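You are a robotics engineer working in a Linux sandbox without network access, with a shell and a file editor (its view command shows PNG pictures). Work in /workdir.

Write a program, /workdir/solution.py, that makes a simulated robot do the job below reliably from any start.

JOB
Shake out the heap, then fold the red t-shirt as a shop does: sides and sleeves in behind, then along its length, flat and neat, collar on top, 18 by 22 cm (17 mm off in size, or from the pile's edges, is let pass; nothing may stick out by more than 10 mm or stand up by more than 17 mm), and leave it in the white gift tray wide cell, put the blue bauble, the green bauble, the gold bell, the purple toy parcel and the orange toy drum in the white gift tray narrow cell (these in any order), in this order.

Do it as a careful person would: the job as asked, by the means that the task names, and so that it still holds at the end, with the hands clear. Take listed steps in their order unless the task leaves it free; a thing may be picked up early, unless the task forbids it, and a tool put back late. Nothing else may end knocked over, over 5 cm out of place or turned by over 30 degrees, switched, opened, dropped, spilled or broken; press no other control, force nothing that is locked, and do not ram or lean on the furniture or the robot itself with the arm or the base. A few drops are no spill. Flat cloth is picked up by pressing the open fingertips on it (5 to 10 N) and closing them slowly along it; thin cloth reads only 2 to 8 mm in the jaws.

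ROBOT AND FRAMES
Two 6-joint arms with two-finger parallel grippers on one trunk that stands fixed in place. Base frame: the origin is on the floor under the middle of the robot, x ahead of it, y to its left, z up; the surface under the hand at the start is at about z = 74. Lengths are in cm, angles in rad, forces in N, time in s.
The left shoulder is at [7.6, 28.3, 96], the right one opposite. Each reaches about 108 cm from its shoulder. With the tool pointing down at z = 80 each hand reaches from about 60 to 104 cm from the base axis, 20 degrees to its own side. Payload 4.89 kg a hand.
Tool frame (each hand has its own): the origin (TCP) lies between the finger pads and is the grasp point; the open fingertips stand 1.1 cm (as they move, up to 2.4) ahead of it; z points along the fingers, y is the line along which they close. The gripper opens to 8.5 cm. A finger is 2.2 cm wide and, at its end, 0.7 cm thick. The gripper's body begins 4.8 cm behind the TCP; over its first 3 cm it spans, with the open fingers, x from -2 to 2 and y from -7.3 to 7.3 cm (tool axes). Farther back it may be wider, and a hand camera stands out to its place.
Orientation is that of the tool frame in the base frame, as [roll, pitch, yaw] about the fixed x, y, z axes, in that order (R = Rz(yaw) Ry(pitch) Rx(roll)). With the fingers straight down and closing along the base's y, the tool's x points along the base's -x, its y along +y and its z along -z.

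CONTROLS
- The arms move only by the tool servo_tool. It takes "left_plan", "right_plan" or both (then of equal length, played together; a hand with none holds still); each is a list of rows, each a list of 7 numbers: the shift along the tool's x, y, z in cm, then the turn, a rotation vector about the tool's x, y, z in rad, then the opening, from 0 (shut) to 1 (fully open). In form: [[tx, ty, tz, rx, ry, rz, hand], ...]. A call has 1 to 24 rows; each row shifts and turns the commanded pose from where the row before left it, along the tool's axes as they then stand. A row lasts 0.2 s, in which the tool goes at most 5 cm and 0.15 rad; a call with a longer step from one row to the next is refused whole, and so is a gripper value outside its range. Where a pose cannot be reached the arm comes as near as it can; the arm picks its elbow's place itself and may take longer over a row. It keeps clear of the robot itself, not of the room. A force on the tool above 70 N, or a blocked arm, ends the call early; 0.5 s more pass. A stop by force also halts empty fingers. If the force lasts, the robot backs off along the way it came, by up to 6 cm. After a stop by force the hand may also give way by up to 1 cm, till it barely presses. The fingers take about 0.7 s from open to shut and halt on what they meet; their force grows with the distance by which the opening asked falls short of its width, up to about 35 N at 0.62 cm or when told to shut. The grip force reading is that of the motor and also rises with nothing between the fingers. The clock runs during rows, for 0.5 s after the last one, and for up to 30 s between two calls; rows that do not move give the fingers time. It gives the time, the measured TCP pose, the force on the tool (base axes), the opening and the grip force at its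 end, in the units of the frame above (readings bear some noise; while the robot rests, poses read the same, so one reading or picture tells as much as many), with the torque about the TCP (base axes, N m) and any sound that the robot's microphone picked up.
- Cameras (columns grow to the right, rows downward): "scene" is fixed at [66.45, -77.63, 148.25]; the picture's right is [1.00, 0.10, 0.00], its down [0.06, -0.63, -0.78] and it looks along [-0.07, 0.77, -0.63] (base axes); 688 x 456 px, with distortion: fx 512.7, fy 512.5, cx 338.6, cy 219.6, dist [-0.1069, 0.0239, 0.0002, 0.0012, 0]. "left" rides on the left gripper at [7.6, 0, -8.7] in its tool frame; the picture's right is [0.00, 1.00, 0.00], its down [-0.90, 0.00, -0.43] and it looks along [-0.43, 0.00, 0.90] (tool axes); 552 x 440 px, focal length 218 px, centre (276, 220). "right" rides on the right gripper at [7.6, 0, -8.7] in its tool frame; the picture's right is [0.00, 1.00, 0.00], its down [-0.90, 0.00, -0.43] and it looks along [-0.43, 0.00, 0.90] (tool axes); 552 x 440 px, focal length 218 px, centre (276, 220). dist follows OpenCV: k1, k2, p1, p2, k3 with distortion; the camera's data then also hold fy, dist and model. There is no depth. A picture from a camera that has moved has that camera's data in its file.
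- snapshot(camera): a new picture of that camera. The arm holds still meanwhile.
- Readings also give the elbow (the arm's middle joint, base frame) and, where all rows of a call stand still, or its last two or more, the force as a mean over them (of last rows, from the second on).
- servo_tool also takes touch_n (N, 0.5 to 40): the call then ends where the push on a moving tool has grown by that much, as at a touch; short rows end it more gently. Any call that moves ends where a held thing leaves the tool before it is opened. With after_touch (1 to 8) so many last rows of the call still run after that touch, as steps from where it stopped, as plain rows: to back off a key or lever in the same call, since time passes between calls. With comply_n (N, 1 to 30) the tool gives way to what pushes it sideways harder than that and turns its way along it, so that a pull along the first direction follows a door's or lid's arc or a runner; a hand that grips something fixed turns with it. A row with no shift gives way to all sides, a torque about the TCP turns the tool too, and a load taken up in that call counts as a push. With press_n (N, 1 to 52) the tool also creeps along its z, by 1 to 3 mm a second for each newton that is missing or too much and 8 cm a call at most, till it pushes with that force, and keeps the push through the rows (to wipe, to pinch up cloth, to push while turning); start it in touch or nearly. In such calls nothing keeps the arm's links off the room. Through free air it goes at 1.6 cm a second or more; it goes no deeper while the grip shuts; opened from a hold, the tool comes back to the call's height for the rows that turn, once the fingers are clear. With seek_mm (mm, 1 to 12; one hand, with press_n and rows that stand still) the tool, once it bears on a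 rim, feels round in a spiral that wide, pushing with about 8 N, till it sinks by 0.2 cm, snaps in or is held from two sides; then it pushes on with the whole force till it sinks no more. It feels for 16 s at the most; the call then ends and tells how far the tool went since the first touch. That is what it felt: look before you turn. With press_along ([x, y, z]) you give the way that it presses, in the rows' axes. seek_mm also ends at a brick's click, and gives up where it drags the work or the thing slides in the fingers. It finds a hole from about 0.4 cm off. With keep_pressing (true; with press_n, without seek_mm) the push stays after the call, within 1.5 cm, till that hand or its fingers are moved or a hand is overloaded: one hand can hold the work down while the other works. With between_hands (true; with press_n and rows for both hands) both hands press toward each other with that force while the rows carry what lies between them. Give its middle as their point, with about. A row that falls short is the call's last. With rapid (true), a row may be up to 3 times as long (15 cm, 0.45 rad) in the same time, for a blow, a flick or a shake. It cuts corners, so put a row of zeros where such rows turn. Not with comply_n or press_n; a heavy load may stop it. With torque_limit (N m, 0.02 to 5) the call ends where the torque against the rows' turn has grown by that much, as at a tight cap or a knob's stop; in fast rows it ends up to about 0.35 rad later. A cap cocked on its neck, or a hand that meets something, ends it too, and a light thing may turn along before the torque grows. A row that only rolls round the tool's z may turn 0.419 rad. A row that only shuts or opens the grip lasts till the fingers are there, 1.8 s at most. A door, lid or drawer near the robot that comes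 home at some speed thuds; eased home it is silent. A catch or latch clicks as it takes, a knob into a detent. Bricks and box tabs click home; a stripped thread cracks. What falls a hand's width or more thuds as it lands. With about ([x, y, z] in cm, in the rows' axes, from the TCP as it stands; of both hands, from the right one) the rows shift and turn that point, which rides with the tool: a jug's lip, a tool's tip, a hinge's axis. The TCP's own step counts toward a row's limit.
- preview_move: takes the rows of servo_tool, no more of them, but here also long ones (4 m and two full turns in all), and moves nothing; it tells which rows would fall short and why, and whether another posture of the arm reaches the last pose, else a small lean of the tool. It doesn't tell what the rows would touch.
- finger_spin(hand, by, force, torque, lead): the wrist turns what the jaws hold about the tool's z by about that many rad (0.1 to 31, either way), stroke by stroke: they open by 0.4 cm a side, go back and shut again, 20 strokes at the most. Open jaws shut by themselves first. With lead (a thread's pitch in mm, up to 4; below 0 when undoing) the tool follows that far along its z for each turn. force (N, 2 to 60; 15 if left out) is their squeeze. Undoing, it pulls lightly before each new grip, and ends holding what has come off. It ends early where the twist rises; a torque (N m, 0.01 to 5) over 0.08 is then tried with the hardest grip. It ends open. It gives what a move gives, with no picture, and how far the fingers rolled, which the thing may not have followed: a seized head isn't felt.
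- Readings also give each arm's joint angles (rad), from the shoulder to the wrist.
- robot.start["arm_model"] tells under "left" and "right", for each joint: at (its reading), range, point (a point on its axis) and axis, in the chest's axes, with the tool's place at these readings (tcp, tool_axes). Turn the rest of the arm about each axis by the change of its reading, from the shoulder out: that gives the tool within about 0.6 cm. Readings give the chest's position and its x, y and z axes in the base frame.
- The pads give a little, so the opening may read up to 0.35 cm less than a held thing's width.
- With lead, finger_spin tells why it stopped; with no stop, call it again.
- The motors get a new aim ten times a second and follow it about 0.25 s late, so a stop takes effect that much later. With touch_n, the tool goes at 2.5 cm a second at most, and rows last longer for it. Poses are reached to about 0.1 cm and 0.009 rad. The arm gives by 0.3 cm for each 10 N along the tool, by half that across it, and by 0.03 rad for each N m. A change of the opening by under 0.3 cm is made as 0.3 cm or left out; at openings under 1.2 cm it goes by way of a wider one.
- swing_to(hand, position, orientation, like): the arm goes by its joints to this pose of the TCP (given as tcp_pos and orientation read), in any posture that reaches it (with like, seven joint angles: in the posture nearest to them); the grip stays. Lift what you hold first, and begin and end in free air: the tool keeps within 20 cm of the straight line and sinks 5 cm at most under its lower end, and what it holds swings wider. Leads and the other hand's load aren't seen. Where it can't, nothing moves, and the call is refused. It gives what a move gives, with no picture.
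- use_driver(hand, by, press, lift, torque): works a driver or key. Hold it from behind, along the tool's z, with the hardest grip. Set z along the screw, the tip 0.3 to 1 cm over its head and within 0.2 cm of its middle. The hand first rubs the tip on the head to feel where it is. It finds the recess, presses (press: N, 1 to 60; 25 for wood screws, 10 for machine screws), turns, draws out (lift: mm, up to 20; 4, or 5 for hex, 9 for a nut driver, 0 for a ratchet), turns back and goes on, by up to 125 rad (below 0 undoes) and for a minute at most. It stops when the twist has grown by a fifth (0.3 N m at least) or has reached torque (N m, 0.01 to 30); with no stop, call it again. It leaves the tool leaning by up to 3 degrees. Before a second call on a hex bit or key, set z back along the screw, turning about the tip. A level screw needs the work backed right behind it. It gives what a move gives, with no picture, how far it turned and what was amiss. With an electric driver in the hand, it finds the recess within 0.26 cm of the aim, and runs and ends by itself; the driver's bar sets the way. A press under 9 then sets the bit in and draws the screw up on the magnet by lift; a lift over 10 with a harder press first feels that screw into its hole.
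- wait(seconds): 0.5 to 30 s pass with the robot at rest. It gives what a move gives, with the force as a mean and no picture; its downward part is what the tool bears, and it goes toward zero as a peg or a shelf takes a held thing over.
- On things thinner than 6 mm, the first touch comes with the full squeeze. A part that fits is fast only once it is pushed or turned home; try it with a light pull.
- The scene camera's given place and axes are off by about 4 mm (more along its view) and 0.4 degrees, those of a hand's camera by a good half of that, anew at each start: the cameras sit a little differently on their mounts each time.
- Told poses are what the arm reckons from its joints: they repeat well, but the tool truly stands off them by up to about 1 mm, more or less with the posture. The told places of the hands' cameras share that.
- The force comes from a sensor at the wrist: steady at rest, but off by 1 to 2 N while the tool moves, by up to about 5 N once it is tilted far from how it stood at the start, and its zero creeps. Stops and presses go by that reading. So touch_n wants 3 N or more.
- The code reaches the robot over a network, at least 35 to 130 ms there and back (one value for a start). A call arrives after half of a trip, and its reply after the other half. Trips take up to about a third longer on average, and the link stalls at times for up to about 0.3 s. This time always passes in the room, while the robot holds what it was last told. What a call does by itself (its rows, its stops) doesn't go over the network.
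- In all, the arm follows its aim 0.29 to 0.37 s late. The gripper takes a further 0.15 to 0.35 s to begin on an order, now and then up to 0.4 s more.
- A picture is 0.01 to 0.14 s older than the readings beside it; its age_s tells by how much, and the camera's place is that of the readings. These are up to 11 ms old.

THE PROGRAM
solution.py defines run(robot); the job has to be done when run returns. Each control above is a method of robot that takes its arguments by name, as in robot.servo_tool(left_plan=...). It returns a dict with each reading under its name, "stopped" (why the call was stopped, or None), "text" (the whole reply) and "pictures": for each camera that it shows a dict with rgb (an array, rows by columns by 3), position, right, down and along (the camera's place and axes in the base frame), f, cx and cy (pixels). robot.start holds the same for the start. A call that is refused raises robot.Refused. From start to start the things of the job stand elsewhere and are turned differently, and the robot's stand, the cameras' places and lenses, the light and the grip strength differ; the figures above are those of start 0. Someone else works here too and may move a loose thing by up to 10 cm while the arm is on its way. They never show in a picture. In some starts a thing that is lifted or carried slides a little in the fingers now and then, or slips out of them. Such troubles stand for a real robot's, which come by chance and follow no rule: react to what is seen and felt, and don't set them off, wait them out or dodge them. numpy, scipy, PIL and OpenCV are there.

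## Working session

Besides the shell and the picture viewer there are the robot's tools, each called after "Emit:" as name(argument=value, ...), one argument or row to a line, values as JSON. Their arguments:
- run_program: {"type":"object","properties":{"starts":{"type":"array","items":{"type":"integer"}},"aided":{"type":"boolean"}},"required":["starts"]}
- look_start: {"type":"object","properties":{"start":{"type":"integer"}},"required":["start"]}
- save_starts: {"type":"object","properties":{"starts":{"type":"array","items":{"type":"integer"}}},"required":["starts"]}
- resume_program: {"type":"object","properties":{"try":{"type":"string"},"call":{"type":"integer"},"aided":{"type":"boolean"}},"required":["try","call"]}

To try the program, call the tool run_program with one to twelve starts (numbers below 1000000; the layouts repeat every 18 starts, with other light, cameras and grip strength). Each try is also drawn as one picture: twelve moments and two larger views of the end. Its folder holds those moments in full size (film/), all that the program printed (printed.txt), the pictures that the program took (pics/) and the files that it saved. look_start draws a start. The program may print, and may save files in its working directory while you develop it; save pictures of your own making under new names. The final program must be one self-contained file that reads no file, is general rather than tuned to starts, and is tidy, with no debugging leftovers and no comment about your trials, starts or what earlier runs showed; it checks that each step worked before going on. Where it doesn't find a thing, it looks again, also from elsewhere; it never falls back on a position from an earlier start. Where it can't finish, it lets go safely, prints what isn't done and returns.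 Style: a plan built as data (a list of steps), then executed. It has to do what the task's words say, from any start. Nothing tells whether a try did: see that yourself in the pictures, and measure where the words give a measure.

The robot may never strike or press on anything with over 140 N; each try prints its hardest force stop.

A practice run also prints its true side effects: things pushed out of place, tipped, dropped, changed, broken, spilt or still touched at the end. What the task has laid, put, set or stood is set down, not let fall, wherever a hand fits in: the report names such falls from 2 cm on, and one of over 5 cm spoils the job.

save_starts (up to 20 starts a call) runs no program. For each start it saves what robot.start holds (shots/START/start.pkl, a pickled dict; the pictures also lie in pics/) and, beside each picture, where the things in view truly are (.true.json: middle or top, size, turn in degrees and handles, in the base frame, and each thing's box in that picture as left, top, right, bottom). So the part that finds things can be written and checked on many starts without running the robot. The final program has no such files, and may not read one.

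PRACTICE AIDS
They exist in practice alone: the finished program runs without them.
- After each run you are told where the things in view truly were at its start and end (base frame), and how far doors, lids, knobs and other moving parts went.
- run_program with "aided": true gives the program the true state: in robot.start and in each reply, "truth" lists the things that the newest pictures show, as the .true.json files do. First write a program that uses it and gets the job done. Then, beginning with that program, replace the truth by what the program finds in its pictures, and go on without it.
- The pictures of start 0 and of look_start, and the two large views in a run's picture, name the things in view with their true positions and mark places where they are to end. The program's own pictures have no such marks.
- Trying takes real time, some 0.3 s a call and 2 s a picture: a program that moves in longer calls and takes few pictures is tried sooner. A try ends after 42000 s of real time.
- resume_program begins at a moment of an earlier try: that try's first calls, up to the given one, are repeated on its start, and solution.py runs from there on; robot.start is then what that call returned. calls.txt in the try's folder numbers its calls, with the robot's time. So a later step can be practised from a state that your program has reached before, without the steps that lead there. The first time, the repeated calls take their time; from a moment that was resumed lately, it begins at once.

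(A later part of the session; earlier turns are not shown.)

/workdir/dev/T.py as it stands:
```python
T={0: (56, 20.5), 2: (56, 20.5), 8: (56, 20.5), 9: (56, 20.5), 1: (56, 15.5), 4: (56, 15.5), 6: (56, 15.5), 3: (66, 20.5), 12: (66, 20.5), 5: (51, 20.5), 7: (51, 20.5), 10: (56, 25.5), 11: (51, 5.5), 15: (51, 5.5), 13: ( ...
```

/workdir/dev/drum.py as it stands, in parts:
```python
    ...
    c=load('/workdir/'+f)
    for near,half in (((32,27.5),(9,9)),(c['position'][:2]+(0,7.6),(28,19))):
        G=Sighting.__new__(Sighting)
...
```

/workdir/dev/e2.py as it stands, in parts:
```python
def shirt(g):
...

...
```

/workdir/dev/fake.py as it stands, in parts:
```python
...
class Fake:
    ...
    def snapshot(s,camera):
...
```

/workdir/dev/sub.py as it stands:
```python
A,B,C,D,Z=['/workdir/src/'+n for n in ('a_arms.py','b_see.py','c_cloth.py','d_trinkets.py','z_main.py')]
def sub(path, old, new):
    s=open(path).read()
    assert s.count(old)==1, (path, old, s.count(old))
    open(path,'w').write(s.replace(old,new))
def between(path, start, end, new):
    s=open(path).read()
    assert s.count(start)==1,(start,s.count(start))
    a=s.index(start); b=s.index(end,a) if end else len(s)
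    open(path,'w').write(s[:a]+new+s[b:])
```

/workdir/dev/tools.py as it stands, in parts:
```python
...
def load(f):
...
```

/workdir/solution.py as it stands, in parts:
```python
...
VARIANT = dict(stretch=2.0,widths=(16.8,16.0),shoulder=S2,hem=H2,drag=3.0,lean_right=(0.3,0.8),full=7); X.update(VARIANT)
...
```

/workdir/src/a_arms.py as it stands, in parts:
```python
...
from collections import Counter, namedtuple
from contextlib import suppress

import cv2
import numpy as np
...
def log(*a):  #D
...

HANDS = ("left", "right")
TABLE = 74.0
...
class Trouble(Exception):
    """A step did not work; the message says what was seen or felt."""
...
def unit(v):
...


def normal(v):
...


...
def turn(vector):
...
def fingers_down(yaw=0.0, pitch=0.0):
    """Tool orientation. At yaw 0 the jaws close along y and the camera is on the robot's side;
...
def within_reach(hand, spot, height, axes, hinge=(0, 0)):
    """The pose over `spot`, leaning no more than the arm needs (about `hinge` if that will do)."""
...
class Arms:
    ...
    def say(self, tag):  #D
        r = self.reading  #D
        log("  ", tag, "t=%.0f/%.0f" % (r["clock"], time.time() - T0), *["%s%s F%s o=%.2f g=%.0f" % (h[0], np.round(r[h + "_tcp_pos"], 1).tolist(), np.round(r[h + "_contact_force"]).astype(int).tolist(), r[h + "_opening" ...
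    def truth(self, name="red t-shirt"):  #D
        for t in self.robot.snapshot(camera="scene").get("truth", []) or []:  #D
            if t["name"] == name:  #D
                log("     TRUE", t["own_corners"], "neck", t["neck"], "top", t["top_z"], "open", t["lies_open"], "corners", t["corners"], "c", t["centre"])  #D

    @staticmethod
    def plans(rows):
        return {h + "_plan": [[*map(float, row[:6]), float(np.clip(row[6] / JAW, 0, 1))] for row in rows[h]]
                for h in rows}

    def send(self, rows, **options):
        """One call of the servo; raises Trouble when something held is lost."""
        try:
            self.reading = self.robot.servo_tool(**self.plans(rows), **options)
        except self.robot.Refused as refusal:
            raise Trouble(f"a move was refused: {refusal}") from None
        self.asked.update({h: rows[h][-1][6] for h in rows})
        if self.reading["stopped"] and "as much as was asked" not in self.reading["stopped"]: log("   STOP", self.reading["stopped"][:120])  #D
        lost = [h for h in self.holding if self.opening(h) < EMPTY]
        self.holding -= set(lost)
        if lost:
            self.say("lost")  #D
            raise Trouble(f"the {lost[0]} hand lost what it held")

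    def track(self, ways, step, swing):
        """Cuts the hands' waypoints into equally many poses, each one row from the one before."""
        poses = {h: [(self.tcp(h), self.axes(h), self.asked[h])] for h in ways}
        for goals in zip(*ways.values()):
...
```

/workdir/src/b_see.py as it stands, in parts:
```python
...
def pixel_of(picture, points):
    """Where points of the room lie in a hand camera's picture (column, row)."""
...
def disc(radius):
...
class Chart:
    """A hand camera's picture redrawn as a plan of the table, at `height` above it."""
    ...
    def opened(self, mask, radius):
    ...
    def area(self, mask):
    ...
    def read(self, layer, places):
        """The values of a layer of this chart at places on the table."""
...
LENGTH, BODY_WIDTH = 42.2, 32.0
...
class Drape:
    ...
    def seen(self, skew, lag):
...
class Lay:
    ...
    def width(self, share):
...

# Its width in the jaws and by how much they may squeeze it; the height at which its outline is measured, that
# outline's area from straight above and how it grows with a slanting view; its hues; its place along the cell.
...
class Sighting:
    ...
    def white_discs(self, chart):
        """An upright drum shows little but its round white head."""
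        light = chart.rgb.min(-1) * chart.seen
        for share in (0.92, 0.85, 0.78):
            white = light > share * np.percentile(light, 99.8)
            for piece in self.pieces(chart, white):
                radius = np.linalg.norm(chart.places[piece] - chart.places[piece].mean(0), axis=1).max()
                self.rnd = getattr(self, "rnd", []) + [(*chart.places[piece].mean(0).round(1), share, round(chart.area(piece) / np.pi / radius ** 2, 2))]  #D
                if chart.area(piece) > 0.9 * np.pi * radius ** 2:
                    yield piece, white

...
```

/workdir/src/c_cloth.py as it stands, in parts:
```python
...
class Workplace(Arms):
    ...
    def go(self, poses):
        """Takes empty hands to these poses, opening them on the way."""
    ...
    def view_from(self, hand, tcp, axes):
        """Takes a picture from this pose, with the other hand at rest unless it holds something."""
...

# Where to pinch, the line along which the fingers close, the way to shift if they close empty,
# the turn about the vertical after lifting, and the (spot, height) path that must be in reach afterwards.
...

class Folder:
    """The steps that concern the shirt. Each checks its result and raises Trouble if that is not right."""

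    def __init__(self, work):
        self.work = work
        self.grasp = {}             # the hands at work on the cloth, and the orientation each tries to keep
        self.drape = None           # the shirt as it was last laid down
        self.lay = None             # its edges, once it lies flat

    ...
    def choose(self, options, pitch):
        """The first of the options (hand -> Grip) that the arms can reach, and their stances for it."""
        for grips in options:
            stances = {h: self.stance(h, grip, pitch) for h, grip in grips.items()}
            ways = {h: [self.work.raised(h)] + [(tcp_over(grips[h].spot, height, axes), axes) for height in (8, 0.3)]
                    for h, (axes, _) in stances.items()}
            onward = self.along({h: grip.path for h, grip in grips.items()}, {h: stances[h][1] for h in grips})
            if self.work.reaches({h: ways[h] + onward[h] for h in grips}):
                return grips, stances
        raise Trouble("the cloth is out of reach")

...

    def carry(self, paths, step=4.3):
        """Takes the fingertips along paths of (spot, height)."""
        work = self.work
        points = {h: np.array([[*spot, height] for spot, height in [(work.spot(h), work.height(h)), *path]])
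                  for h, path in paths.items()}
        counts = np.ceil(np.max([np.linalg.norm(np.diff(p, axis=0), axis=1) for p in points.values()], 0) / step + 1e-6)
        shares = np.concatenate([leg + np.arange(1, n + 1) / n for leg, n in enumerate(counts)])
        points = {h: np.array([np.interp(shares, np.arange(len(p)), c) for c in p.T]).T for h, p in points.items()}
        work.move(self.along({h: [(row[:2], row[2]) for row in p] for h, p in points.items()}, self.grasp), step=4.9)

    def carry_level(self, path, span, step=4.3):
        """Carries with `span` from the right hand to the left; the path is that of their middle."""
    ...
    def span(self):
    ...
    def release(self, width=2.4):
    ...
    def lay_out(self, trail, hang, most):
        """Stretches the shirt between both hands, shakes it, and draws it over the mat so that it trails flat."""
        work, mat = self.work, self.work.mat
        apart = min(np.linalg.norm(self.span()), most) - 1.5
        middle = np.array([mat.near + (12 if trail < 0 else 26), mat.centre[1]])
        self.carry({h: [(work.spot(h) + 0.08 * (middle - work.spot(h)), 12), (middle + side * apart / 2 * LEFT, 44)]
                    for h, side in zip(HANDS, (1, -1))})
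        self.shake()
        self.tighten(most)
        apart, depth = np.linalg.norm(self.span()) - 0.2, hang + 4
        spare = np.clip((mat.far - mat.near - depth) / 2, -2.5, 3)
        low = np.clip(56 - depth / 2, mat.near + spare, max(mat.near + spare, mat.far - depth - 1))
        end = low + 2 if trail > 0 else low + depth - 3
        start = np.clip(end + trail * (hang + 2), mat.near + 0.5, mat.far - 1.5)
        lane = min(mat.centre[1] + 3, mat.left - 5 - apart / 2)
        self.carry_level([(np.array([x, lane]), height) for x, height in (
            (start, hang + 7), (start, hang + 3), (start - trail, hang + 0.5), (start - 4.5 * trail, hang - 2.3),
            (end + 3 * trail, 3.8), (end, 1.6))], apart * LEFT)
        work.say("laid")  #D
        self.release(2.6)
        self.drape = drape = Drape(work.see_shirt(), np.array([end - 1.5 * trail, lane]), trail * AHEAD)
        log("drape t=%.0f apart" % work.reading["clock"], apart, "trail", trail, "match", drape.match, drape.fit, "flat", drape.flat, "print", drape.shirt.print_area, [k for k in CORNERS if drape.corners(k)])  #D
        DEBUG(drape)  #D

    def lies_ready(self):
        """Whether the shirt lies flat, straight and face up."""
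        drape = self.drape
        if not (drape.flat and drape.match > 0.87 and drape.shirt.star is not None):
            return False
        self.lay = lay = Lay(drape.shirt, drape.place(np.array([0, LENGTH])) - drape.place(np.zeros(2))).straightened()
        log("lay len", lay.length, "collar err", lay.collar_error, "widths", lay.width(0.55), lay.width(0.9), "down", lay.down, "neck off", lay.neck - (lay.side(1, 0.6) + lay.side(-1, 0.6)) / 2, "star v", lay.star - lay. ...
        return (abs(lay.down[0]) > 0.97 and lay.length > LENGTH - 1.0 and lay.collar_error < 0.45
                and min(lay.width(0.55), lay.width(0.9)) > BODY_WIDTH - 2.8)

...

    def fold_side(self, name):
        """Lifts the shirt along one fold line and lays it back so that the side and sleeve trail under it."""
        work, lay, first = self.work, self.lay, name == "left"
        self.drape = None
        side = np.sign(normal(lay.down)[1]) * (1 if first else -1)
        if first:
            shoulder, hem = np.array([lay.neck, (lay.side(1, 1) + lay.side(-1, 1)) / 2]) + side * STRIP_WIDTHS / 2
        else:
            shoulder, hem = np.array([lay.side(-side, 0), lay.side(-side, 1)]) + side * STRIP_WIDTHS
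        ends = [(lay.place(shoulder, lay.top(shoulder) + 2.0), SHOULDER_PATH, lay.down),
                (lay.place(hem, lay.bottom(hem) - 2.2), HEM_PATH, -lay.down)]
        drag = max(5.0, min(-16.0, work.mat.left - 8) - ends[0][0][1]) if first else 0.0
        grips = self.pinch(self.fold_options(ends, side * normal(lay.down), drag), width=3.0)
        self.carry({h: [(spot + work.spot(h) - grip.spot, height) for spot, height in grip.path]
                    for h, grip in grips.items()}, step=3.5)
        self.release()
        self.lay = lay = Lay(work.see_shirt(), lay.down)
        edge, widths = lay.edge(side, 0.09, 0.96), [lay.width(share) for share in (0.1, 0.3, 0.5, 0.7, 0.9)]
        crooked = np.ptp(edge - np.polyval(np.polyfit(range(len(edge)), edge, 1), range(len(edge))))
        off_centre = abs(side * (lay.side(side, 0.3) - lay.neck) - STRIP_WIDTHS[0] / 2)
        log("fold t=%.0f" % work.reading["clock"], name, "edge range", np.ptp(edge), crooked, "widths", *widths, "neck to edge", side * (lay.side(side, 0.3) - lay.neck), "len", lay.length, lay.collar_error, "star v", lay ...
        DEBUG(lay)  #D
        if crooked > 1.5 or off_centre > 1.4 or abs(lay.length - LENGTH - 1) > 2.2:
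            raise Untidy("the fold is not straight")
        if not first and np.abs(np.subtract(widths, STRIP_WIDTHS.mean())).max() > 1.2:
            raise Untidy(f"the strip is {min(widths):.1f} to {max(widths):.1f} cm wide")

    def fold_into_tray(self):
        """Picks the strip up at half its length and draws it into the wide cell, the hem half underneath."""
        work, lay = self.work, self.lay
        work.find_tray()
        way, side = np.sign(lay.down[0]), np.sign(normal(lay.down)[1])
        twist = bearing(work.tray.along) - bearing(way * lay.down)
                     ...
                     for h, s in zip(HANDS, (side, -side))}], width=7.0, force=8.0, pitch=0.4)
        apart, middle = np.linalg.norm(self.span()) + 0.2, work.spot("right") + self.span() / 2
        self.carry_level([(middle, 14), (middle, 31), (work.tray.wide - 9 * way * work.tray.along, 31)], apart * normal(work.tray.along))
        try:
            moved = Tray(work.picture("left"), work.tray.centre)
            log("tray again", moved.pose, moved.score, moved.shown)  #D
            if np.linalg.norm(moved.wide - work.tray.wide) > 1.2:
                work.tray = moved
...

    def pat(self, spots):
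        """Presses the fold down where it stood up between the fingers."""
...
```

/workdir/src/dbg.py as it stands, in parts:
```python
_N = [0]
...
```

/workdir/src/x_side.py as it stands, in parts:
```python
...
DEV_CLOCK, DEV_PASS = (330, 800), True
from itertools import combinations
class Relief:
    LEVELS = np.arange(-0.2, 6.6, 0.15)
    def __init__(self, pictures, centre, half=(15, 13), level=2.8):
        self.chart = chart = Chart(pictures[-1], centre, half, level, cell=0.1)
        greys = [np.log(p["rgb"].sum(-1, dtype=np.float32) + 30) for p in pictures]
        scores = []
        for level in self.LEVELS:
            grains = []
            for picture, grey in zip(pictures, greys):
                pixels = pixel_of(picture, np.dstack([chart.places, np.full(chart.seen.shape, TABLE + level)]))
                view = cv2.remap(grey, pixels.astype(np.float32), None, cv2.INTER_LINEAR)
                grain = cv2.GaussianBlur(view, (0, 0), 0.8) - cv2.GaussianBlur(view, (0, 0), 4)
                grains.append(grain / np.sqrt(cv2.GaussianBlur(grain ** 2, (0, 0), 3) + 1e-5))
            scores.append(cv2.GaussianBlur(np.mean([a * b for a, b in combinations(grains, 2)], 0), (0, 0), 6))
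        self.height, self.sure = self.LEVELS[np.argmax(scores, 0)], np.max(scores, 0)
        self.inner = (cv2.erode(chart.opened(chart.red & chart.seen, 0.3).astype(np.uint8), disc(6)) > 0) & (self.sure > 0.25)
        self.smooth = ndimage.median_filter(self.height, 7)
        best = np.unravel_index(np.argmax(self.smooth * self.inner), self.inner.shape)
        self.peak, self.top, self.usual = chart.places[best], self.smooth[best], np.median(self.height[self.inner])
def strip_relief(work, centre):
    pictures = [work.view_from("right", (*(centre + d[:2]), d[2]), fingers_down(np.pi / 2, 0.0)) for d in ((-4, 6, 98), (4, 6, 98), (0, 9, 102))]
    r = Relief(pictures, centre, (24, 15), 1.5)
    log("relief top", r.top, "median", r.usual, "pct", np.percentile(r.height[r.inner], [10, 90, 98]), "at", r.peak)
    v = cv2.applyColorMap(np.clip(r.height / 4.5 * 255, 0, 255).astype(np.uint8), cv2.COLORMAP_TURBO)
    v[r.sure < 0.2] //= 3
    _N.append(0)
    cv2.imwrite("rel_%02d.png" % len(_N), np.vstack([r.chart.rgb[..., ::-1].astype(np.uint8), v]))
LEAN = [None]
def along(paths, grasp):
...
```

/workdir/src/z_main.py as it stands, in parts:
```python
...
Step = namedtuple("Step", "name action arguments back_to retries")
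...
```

View /workdir/pics/m.png

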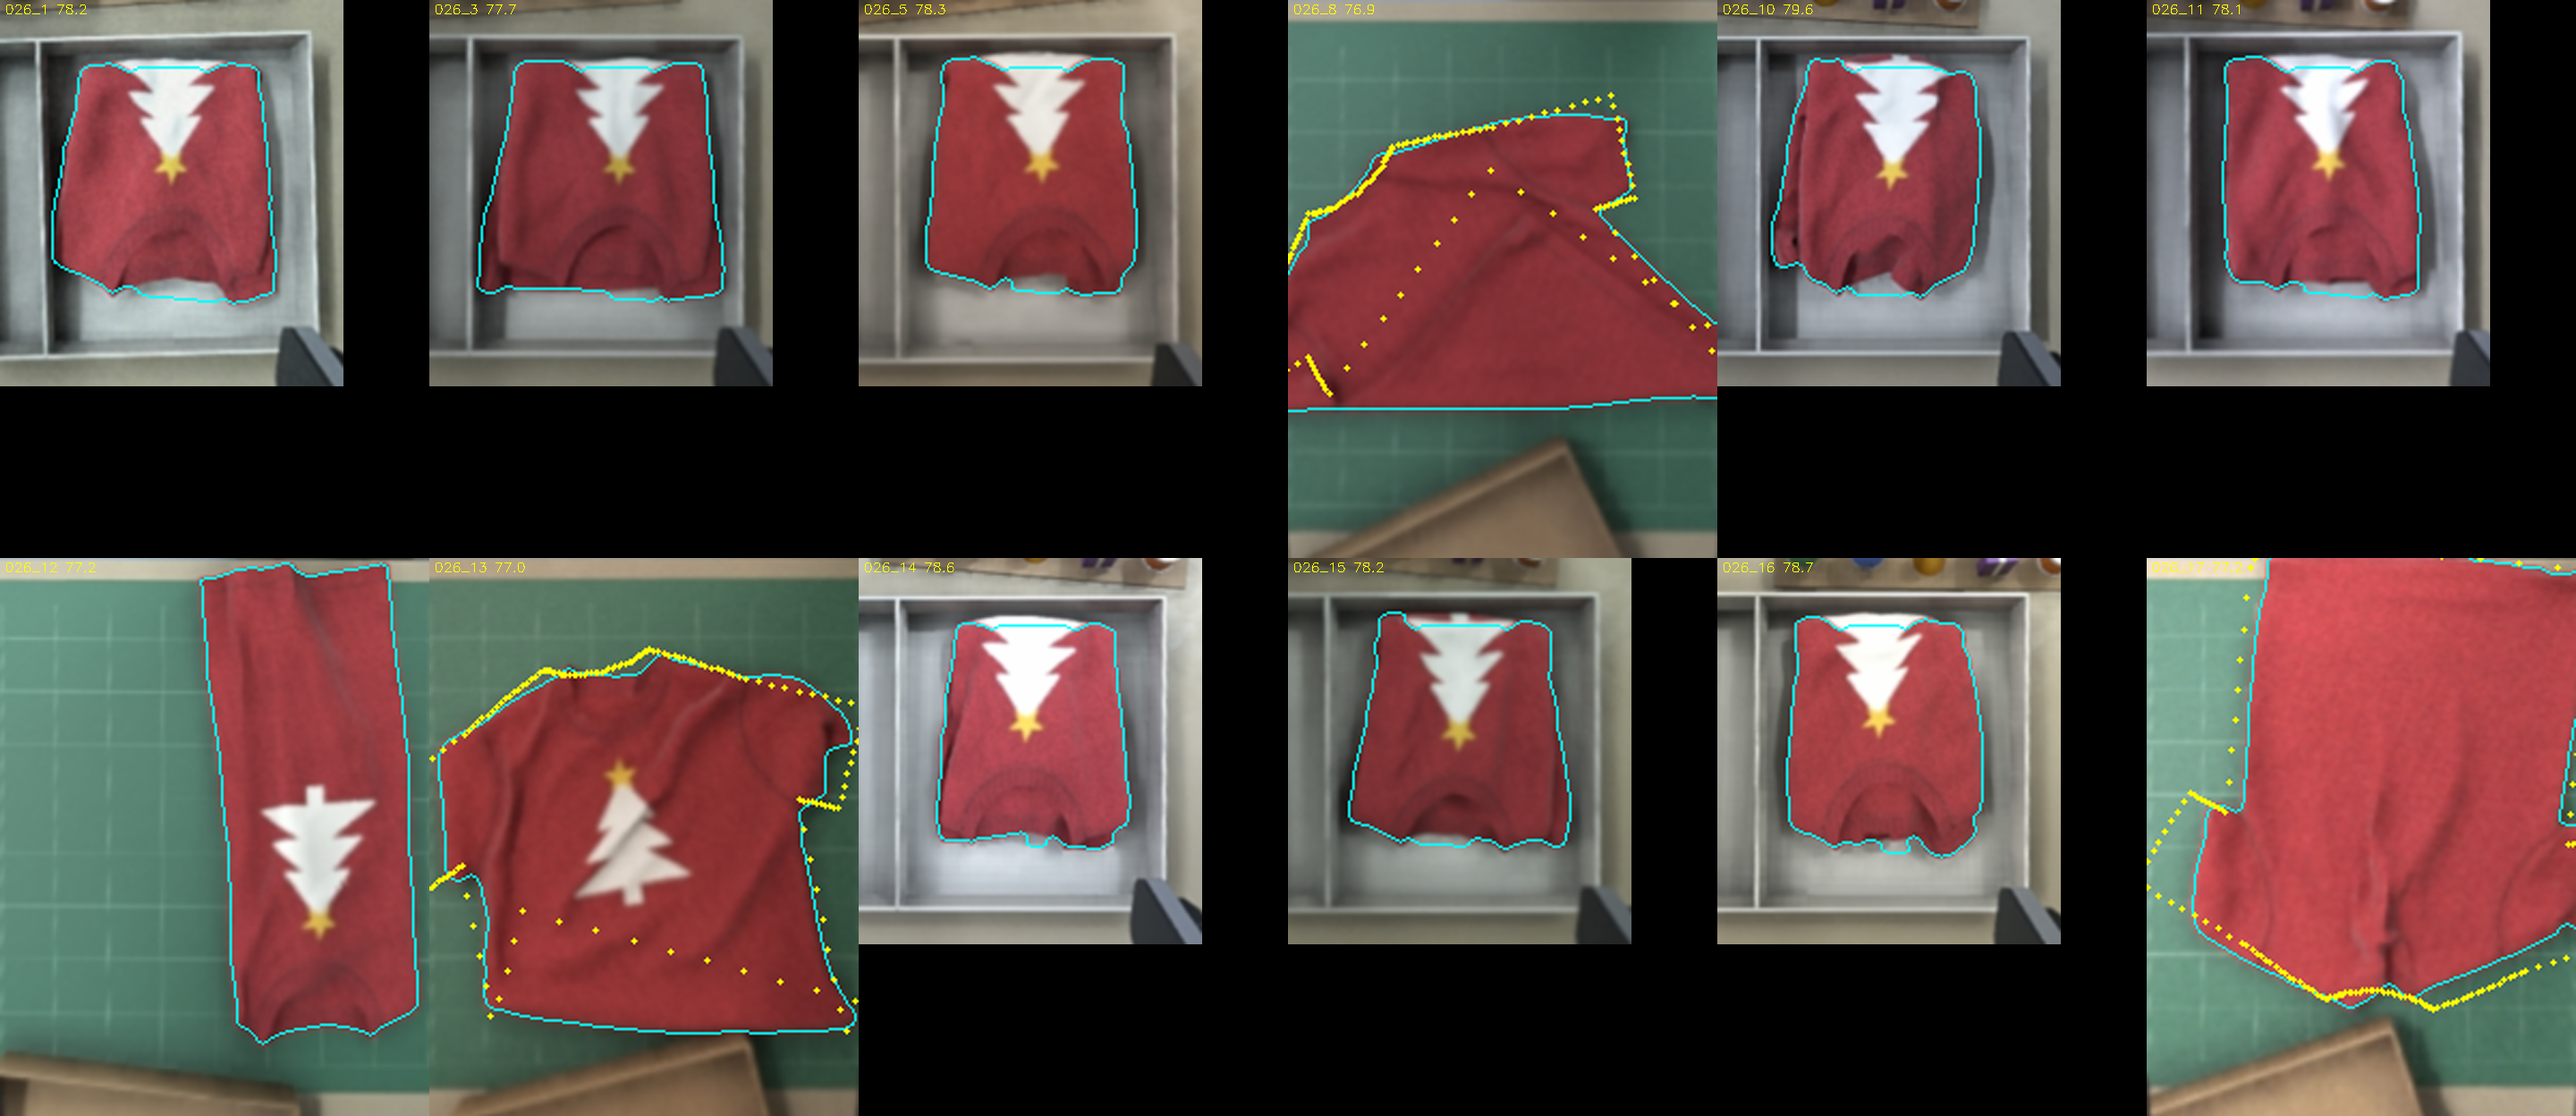

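```bash
cd /workdir; for s in 2 17 13 9 4; do echo == $s; grep -h "^drape\|^lay\|^round\|TROUBLE" runs/027_start$s/log.txt | sed 's/apart.*match/m/; s/\[[^]]*\] flat/flat/' | cut -c1-135 | grep -v "pack the"; done
```

```text
== 2
drape t=58 m 0.95 flat False print 0.0 ['sleeves']
round sleeves 
drape t=90 m 0.96 flat False print 0.0 ['hem', 'sleeves']
round sleeves turn
drape t=120 m 0.94 flat False print 1.48 ['hem', 'sleeves']
round hem 
drape t=151 m 0.93 flat True print 65.44 ['hem', 'sleeves']
lay len 41.41 collar err 0.56 widths 31.7 31.1 down [-1.0, -0.01] neck off 0.21 star v 10.65
round hem 
drape t=180 m 0.95 flat True print 66.52 ['hem', 'sleeves']
lay len 41.18 collar err 0.09 widths 32.0 31.7 down [-1.0, 0.02] neck off 0.11 star v 11.04
round hem 
drape t=207 m 0.95 flat True print 67.0 ['hem', 'sleeves']
lay len 40.92 collar err 0.13 widths 31.9 31.65 down [-1.0, -0.01] neck off 0.03 star v 10.99
round hem 
drape t=235 m 0.95 flat True print 66.64 ['hem', 'sleeves']
lay len 40.22 collar err 0.11 widths 32.0 31.8 down [-1.0, -0.03] neck off 0.1 star v 11.02
round hem 
drape t=267 m 0.94 flat False print 67.0 ['hem', 'sleeves']
TROUBLE t=267 spread the shirt the shirt will not lie flat
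drape t=323 m 0.94 flat False print 60.48 ['hem', 'sleeves']
round hem 
drape t=355 m 0.94 flat True print 65.56 ['hem', 'sleeves']
lay len 42.58 collar err 0.23 widths 31.9 32.0 down [-1.0, 0.01] neck off 0.15 star v 10.72
TROUBLE t=450 fold it into the wide cell the pile measures 15.8 to 18.0 by 21.1 cm
== 17
drape t=58 m 0.96 flat False print 0.0 ['hem', 'sleeves']
round hem 
drape t=89 m 0.92 flat True print 63.6 ['hem', 'sleeves']
lay len 41.06 collar err 0.28 widths 32.2 31.6 down [-1.0, 0.03] neck off 0.02 star v 10.98
round hem 
drape t=122 m 0.94 flat False print 66.16 ['hem', 'sleeves']
round hem 
drape t=153 m 0.94 flat False print 67.24 ['sleeves']
round sleeves 
drape t=186 m 0.93 flat False print 60.96 ['hem', 'sleeves']
round hem 
drape t=219 m 0.95 flat True print 66.84 ['hem', 'sleeves']
lay len 42.28 collar err 0.17 widths 32.3 32.3 down [-1.0, 0.02] neck off 0.0 star v 10.84
TROUBLE t=319 fold it into the wide cell the pile measures 15.9 to 18.7 by 21.4 cm
== 13
drape t=62 m 0.95 flat False print 0.0 ['sleeves']
round sleeves 
drape t=95 m 0.96 flat False print 0.0 ['hem', 'sleeves']
round sleeves turn
drape t=128 m 0.95 flat False print 26.88 ['hem', 'sleeves']
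round hem 
drape t=161 m 0.91 flat True print 67.16 ['hem', 'sleeves']
lay len 42.45 collar err 0.25 widths 31.5 30.55 down [-1.0, 0.0] neck off 0.03 star v 10.76
TROUBLE t=187 fold the left side in the fold is not straight
TROUBLE t=211 fold the right side in the fold is not straight
TROUBLE t=258 fold it into the wide cell the pile measures 14.2 to 16.4 by 23.3 cm
== 9
drape t=67 m 0.93 flat False print 0.0 ['sleeves']
round sleeves 
drape t=101 m 0.95 flat False print 0.0 ['hem', 'sleeves']
round sleeves turn
drape t=131 m 0.95 flat False print 1.92 ['hem', 'sleeves']
round hem 
drape t=163 m 0.94 flat True print 68.16 ['hem', 'sleeves']
lay len 42.29 collar err 0.11 widths 31.8 31.9 down [-1.0, 0.01] neck off 0.1 star v 11.23
== 4
drape t=55 m 0.82 flat False print 0.0 ['hem', 'sleeves']
TROUBLE t=55 spread the shirt no pair of corners lies free
drape t=110 m 0.97 flat False print 10.08 ['sleeves']
round sleeves 
drape t=142 m 0.94 flat False print 62.12 ['hem', 'sleeves']
round hem 
drape t=171 m 0.95 flat True print 67.32 ['hem', 'sleeves']
lay len 41.76 collar err 0.09 widths 32.1 32.2 down [1.0, 0.01] neck off -0.34 star v 10.87
TROUBLE t=217 fold the right side in the fold is not straight
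TROUBLE t=264 fold it into the wide cell the pile measures 15.7 to 18.2 by 21.0 cm
```

```bash
cd /workdir; cp -r src dev/src_040; python3 - <<'EOF'
import sys; sys.path.insert(0,'dev')
from sub import *
sub(A,'from contextlib import suppress\n','from contextlib import suppress\nfrom itertools import combinations\n')
sub(B,'for share in (0.92, 0.85, 0.78):','for share in 0.92 ** np.arange(1, 8):')
sub(B,'''# Its width in the jaws and''','''class Relief:
    """How high the cloth lies about `centre`: at each place, the level at which the pictures' grain agrees best."""

    LEVELS = np.arange(0.1, 7.0, 0.15)

    def __init__(self, pictures, centre, half):
        self.chart = chart = Chart(pictures[-1], centre, half, 2.8, cell=0.1)
        greys = [np.log(picture["rgb"].sum(-1, dtype=np.float32) + 30) for picture in pictures]
        scores = []
        for level in self.LEVELS:
            points = np.dstack([chart.places, np.full(chart.seen.shape, TABLE + level)])
            grains = [self.grain(cv2.remap(grey, pixel_of(picture, points).astype(np.float32), None, cv2.INTER_LINEAR))
                      for picture, grey in zip(pictures, greys)]
            scores.append(cv2.GaussianBlur(np.mean([a * b for a, b in combinations(grains, 2)], 0), (0, 0), 6))
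        self.heights, self.sure = ndimage.median_filter(self.LEVELS[np.argmax(scores, 0)], 7), np.max(scores, 0)
        self.cloth = (cv2.erode(chart.opened(chart.red & chart.seen, 0.3).astype(np.uint8), disc(6)) > 0) & (self.sure > 0.25)
        if chart.area(self.cloth) < 100:
            raise Trouble("the cloth's height cannot be made out")
        best = np.unravel_index(np.argmax(self.heights * self.cloth), self.cloth.shape)
        self.peak, self.top, self.usual = chart.places[best], self.heights[best], np.median(self.heights[self.cloth])

    @staticmethod
    def grain(view):
        fine = cv2.GaussianBlur(view, (0, 0), 0.8) - cv2.GaussianBlur(view, (0, 0), 4)
        return fine / np.sqrt(cv2.GaussianBlur(fine ** 2, (0, 0), 3) + 1e-5)


# Its width in the jaws and''')

between(C,'# Where to pinch, the line','class Folder:','''# Where to pinch, the line along which the fingers close, the way to shift if they close empty, the turn about the
# vertical after lifting, the (spot, height) path that must be in reach afterwards, and the sideways lean on it.
Grip = namedtuple("Grip", "spot closing inward twist path lean", defaults=(0.0, (), None))

TOP_SHARE = 0.468           # the strip is picked up this far down from the collar
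# Held by two corners: how far the shirt hangs down, and how far apart the hands may go.
HOLDS = {"diagonal": (31, 49.0), "sleeves": (31, 45.5), "hem": (40, 30.2)}
STRIP_WIDTHS = np.array([17.4, 16.6])   # at the shoulders and the hem: the side folds give when the strip is lifted
STRETCH = 2.0               # keeps the line of a side fold from sagging between the hands
LAY_TILT, SECOND_DRAG, FOLD_GAIN = 0.0, 0.0, 0.2
# A side fold as (inward from the fold line, height): up until the flap hangs, then out so that it trails.
SHOULDER_PATH = [(3, 5), (8, 11), (14.5, 17.5), (16.5, 17.5), (16.5, 14), (13, 11.5), (10, 9), (5.5, 5.2), (2.5, 3)]
HEM_PATH = [(2, 4), (6, 8), (11, 12.5), (13, 13), (13, 11), (11, 8.5), (10, 6.5), (5.5, 5.2), (2.5, 3)]
PATHS = {"left": (SHOULDER_PATH, HEM_PATH), "right": (SHOULDER_PATH, HEM_PATH)}
# The lean of the left and the right hand in a side fold, best first: fingers that point inward aim the flap there.
FOLD_LEANS = {"left": [(-0.6, 0.6)], "right": [(-0.6, 0.6)]}
# The last fold as (from the cell's middle toward the fold, height): both halves touch down, then trail.
TRAY_PATH = [(-9, 22.5), (-12, 22.2), (-11.5, 20.5), (-8, 17.8), (0, 11.5), (7, 5.5), (8.6, 2.0)]


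''')
sub(C,'''onward = self.along({h: grip.path for h, grip in grips.items()}, {h: stances[h][1] for h in grips})''',
'''onward = self.along({h: grip.path for h, grip in grips.items()}, {h: stances[h][1] for h in grips},
                                {h: grip.lean for h, grip in grips.items() if grip.lean is not None})''')
between(C,'''    @staticmethod
    def along(''','''    def carry(''','''    @staticmethod
    def along(paths, grasp, leans):
        """Poses for paths of (spot, height). The hands lean where their reach needs it, and, unless `leans` says
        otherwise, apart where one works behind the other, so that the arms pass each other."""
        ways = {h: [] for h in paths}
        for points in zip(*paths.values()):
            hinge = unit(np.subtract(points[0][0], points[-1][0]))
            for h, (spot, height) in zip(paths, points):
                lean = leans.get(h, 0.6 * hinge[0] ** 2 * (-1 if h == "left" else 1)) * min(1, height / 8)
                ways[h].append(within_reach(h, spot, height, turn([lean, 0, 0]) @ grasp[h], hinge))
        return ways

''')
sub(C,'def carry(self, paths, step=4.3):','def carry(self, paths, step=4.3, leans=()):')
sub(C,'for h, p in points.items()}, self.grasp), step=4.9)','for h, p in points.items()}, self.grasp, dict(leans)), step=4.9)')
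sub(C,'''        self.carry_level([(np.array([x, lane]), height) for x, height in (
''','''        self.grasp = {h: turn([0, trail * LAY_TILT * (hang > 35), 0]) @ axes for h, axes in self.grasp.items()}
        self.carry_level([(np.array([x, lane]), height) for x, height in (
''')
sub(C,'lay.length > LENGTH - 1.0','lay.length > LENGTH - 1.5')
sub(C,'min(lay.width(0.55), lay.width(0.9)) > BODY_WIDTH - 2.8','min(map(lay.width, (0.55, 0.72, 0.9))) > BODY_WIDTH - 1.1')
between(C,'''    @staticmethod
    def fold_options''','''    def fold_side''','''    @staticmethod
    def fold_options(ends, out, drag, leans):
        """Ways to share a side fold between the hands; `drag` draws the shirt outward as well."""
        for before in sorted({max(0.0, drag - 4), drag if drag > 4 else 0.0}):
            grips = []
            for spot, path, inward in sorted(ends, key=lambda end: end[0][0]):
                path = [(0, 2.0), *path, (0, 1.6), (before - drag, 1.0)]
                pulls = np.interp(range(len(path)), (0, 2, len(path) - 4, len(path) - 1), (0, STRETCH / 2, STRETCH / 2, 0))
                grips.append(Grip(spot, out, inward, path=[(spot + (before - d) * out - pull * inward, height)
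                                                           for (d, height), pull in zip(path, pulls)]))
            for lean in leans:
                yield {h: grip._replace(lean=roll) for h, grip, roll in zip(HANDS, grips, lean)}
            yield dict(zip(HANDS, grips[::-1]))

''')
sub(C,'2.0), SHOULDER_PATH, lay.down)','2.0), PATHS[name][0], lay.down)')
sub(C,'2.2), HEM_PATH, -lay.down)','2.2), PATHS[name][1], -lay.down)')
sub(C,'if first else 0.0\n','if first else SECOND_DRAG\n')
sub(C,'side * normal(lay.down), drag), width=3.0)\n','side * normal(lay.down), drag, FOLD_LEANS[name]), width=3.0)\n        log("     leans", [g.lean for g in grips.values()], "drag", drag, "before", (grips["left"].path[0][0] - grips["left"].spot)[1])  #D\n')
sub(C,'for h, grip in grips.items()}, step=3.5)','for h, grip in grips.items()}, 3.5, {h: grip.lean for h, grip in grips.items() if grip.lean is not None})')
sub(C,'np.linalg.norm(self.span()) + 0.2, work','np.linalg.norm(self.span()) + FOLD_GAIN, work')
sub(C,'''        work.say("laid")  #D
        self.release()
        self.pat(''','''        work.say("laid")  #D
        self.release()
        self.pat(''')
sub(C,'''(work.tray.wide - 9 * way * work.tray.along, 31)], apart * normal(work.tray.along))
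''','''(work.tray.wide - 9 * way * work.tray.along, 31)], apart * normal(work.tray.along))
        work.say("hung"); work.truth()  #D
''')
open('/workdir/src/x_batch.py','w').write('''DEV_CLOCK, DEV_PASS = (300, 800), True
S2=[(3,5),(8,11),(14.5,17),(16.3,17),(16.3,14.8),(13,13),(10,10.3),(5.5,6.3),(2.5,3.3)]
H2=[(2,4),(6,8),(10,10.5),(11.3,10.5),(11.3,8.6),(10.6,7.2),(9.5,6.0),(5.3,4.8),(2.5,3)]
X = {}
X.update(VARIANT)
def show(r, tag, work, top=5.6):
    true = [t["top_z"] for t in work.robot.snapshot(camera="scene").get("truth", []) or [] if t["name"] == "red t-shirt"]
    log("relief", tag, "top", r.top, "median", r.usual, "pct", np.percentile(r.heights[r.cloth], [10, 90, 98]), "at", r.peak - r.chart.places.mean((0, 1)), "true", np.array(true) - 74, "sure", r.cloth.sum() / 100)
    v = cv2.applyColorMap(np.clip(r.heights / top * 255, 0, 255).astype(np.uint8), cv2.COLORMAP_TURBO)
    v[r.sure < 0.25] //= 3
    _N.append(0)
    cv2.imwrite("rel_%s_%02d.png" % (tag, len(_N)), np.vstack([r.chart.rgb[..., ::-1].astype(np.uint8), v]))
def views(work):
    pictures = [work.view_from("left", (*(work.tray.wide + d[:2]), d[2]), fingers_down(0, -0.3)) for d in ((6, -4, 94), (6, 4, 94), (6, 0, 100))]
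    with suppress(Trouble):
        show(Relief(pictures, work.tray.wide, (14, 13)), "pile", work)
def strip_views(work, folder):
    centre = folder.lay.shirt.centre
    with suppress(Trouble):
        pictures = [work.view_from("right", (*(centre + d[:2]), d[2]), fingers_down(np.pi / 2, 0.0)) for d in ((-4, 6, 98), (4, 6, 98), (0, 9, 102))]
        show(Relief(pictures, centre, (24, 12)), "strip", work, 4.5)
def layout(work):
    for t in work.robot.start.get("truth", []):
        if t["name"] == "white gift tray":
            return int(np.argmin(np.linalg.norm(np.array(TRAYS) - t["centre"][:2], axis=1)))
def DEVPLAN(plan, work, folder, packer):
    k = layout(work)
    for starts, values in X.items():
        if starts == "all" or k in starts:
            globals().update(values); log("X", k, {n: v for n, v in values.items() if n != "PATHS"})
    return plan[:5] + [Step("sv", strip_views, (work, folder), "sv", 0), plan[5], Step("views", views, (work,), "views", 0)] + plan[6:]
TRAYS = %s
''' % (lambda: (exec(open('/workdir/dev/T.py').read(), globals()), [list(map(float,t)) for t in (T.values() if isinstance(T,dict) else T)])[1])())
EOF
tail -1 src/x_batch.py; cat dev/T.py; python3 - <<'EOF'
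import pickle,json,glob
for s in range(18):
    names=set()
    for f in glob.glob(f'/workdir/shots/{s}/pics/*.true.json'):
        for t in json.load(open(f))['things']:
            if t['name']=='white gift tray': names.add(tuple(t['centre']))
    print(s,names,end='; ')
EOF
```

```text
T={0: (56, 20.5), 2: (56, 20.5), 8: (56, 20.5), 9: (56, 20.5), 1: (56, 15.5), 4: (56, 15.5), 6: (56, 15.5), 3: (66, 20.5), 12: (66, 20.5), 5: (51, 20.5), 7: (51, 20.5), 10: (56, 25.5), 11: (51, 5.5), 15: (51, 5.5), 13: (66, 5.5), 14: (61, 15.5), 16: (56, 10.5), 17: (66, 10.5)}0 {(56.0, 20.5, 76.0)}; 1 {(56.0, 15.5, 76.0)}; 2 {(56.0, 20.5, 76.0)}; 3 {(66.0, 20.5, 76.0)}; 4 {(56.0, 15.5, 76.0)}; 5 {(51.0, 20.5, 76.0)}; 6 {(56.0, 15.5, 76.0)}; 7 {(51.0, 20.5, 76.0)}; 8 {(56.0, 20.5, 76.0)}; 9 {(56.0, 20.5, 76.0)}; 10 {(56.0, 25.5, 76.0)}; 11 {(51.0, 5.5, 76.0)}; 12 {(66.0, 20.5, 76.0)}; 13 {(66.0, 5.5, 76.0)}; 14 {(61.0, 15.5, 76.0)}; 15 {(51.0, 5.5, 76.0)}; 16 {(56.0, 10.5, 76.0)}; 17 {(66.0, 10.5, 76.0)}; Traceback (most recent call last):
  File "<stdin>", line 111, in <module>
TypeError: not enough arguments for format string
```

```bash
cd /workdir; ls shots | sort -n | tr '\n' ' '; python3 - <<'EOF'
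import pickle,glob,numpy as np
P={}
for f in glob.glob('/workdir/shots/*/start.pkl'):
    d=pickle.load(open(f,'rb')); P[int(f.split('/')[-2])]=[round(float(v),2) for v in d['pictures']['scene']['position']]
P=dict(sorted(P.items()))
open('/workdir/src/x_batch.py','w').write('''DEV_CLOCK, DEV_PASS = (300, 800), True
S2=[(3,5),(8,11),(14.5,17),(16.3,17),(16.3,14.8),(13,13),(10,10.3),(5.5,6.3),(2.5,3.3)]
H2=[(2,4),(6,8),(10,10.5),(11.3,10.5),(11.3,8.6),(10.6,7.2),(9.5,6.0),(5.3,4.8),(2.5,3)]
X = {}
X.update(VARIANT)
def show(r, tag, work, top=5.6):
    true = [t["top_z"] for t in work.robot.snapshot(camera="scene").get("truth", []) or [] if t["name"] == "red t-shirt"]
    log("relief", tag, "top", r.top, "median", r.usual, "pct", np.percentile(r.heights[r.cloth], [10, 90, 98]), "at", r.peak - r.chart.places.mean((0, 1)), "true", np.array(true) - 74, "sure", r.cloth.sum() / 100)
    v = cv2.applyColorMap(np.clip(r.heights / top * 255, 0, 255).astype(np.uint8), cv2.COLORMAP_TURBO)
    v[r.sure < 0.25] //= 3
    _N.append(0)
    cv2.imwrite("rel_%s_%02d.png" % (tag, len(_N)), np.vstack([r.chart.rgb[..., ::-1].astype(np.uint8), v]))
def views(work):
    with suppress(Trouble):
        pictures = [work.view_from("left", (*(work.tray.wide + d[:2]), d[2]), fingers_down(0, -0.3)) for d in ((6, -4, 94), (6, 4, 94), (6, 0, 100))]
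        show(Relief(pictures, work.tray.wide, (14, 13)), "pile", work)
def strip_views(work, folder):
    centre = folder.lay.shirt.centre
    with suppress(Trouble):
        pictures = [work.view_from("right", (*(centre + d[:2]), d[2]), fingers_down(np.pi / 2, 0.0)) for d in ((-4, 6, 98), (4, 6, 98), (0, 9, 102))]
        show(Relief(pictures, centre, (24, 12)), "strip", work, 4.5)
def DEVPLAN(plan, work, folder, packer):
    here = np.array(work.robot.start["pictures"]["scene"]["position"])
    k = min(PRINTS, key=lambda k: np.linalg.norm(here - PRINTS[k]))
    for starts, values in X.items():
        if starts == "all" or k in starts:
            globals().update(values); log("X", k, {n: v for n, v in values.items() if n != "PATHS"})
    return plan[:5] + [Step("sv", strip_views, (work, folder), "sv", 0), plan[5], Step("views", views, (work,), "views", 0)] + plan[6:]
PRINTS = '''+repr(P)+'\n')
print(len(P))
EOF
git diff --no-index --stat dev/src_040 src | tail -8; cat dev/fake.py | head -60
```

```text
0 1 2 3 4 5 6 7 8 9 10 11 12 13 14 15 16 17 18
"""dry run: ideal servo, pictures replayed from files; catches plain coding slips"""
import sys,os,pickle,glob,time,traceback
sys.path.insert(0,'/workdir/dev'); os.chdir('/tmp')
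from tools import load
exec(open('/workdir/solution.py').read())
R='/workdir/runs/018_start12/pics/'
class Fake:
    class Refused(Exception): pass
    def __init__(s):
        s.start=pickle.load(open('/workdir/shots/12/start.pkl','rb')); s.r=dict(s.start); s.n=0; s.thick=0.3
        s.q={'right':[R+f'{n:03d}_right.png' for n in (3,6,8,36,52,67,81,91,101)],
             'left':[R+'021_left.png',R+'002_left.png',sorted(glob.glob('/workdir/runs/022_start12/pics/*left.png'))[-7],sorted(glob.glob('/workdir/runs/022_start12/pics/*left.png'))[-1]]}
    def snapshot(s,camera):
        if camera=='scene': return {}
        q=s.q[camera]; return {'pictures':{camera:load(q.pop(0) if q else R+'002_left.png')}}
    def preview_move(s,**k):
        assert all(len(v)<=24 for v in k.values()) and len({len(v) for v in k.values()})==1
        return {'text':'fine'}
    def servo_tool(s,**k):
        r=s.r=dict(s.r); r['stopped']=None; s.n+=1
        assert len({len(v) for n,v in k.items() if 'plan' in n})==1
        for h in HANDS:
            rows=k.get(h+'_plan')
            if not rows: continue
            assert len(rows)<=24
            if 'touch_n' in k: rows=rows[:-2]; r['stopped']='as much as was asked'
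            p=np.array(r[h+'_tcp_pos'],float); R=Rotation.from_euler('xyz',r[h+'_orientation']).as_matrix()
            for w in rows:
                m=3 if k.get('rapid') else 1
                assert np.linalg.norm(w[:3])<=5*m and np.linalg.norm(w[3:6])<=.15*m,w
                p=p+R@w[:3]; R=R@turn(w[3:6])
            r[h+'_tcp_pos']=p.tolist(); r[h+'_orientation']=Rotation.from_matrix(R).as_euler('xyz').tolist(); r[h+'_opening']=max(s.thick,rows[-1][6]*8.5)
        r['clock']+=0.2*max(len(v) for n,v in k.items() if 'plan' in n)+0.6
        return r
open('log.txt','w')
f=Fake()
_pick=Packer.pick
def pick(self,name,*a):
    f.thick=3.0; return _pick(self,name,*a)
Packer.gripping=lambda s:True
Packer.pick=pick
Sighting.crossed=lambda a,b:(a.spot,0.4)
_p=Packer.packed; seen=Counter()
def packed(self,name):
    _p(self,name); seen[name]+=1; return seen[name]>1
Packer.packed=packed
_S=Sighting.__init__
def S(self,picture,name,near,half):
    _S(self,load(R+'113_left.png' if 'green' not in name else R+'002_left.png'),name,(50,18),(20,20))
Sighting.__init__=S
STRIP_WIDTH=16.7
_D=Drape.__init__; TR=[-1,1,-1,1]
def D(self,shirt,line,trail):
    t=TR.pop(0); _D(self,shirt,np.array([75.4 if t<0 else 42.5,line[1]]),t*AHEAD)
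Drape.__init__=D
t=time.time(); run(f); print('calls',f.n,'cpu',time.time()-t)
print(''.join(l[:210]+'\n' for l in open('log.txt').read().split('\n') if not l.startswith('   ')))bash: git: command not found
```

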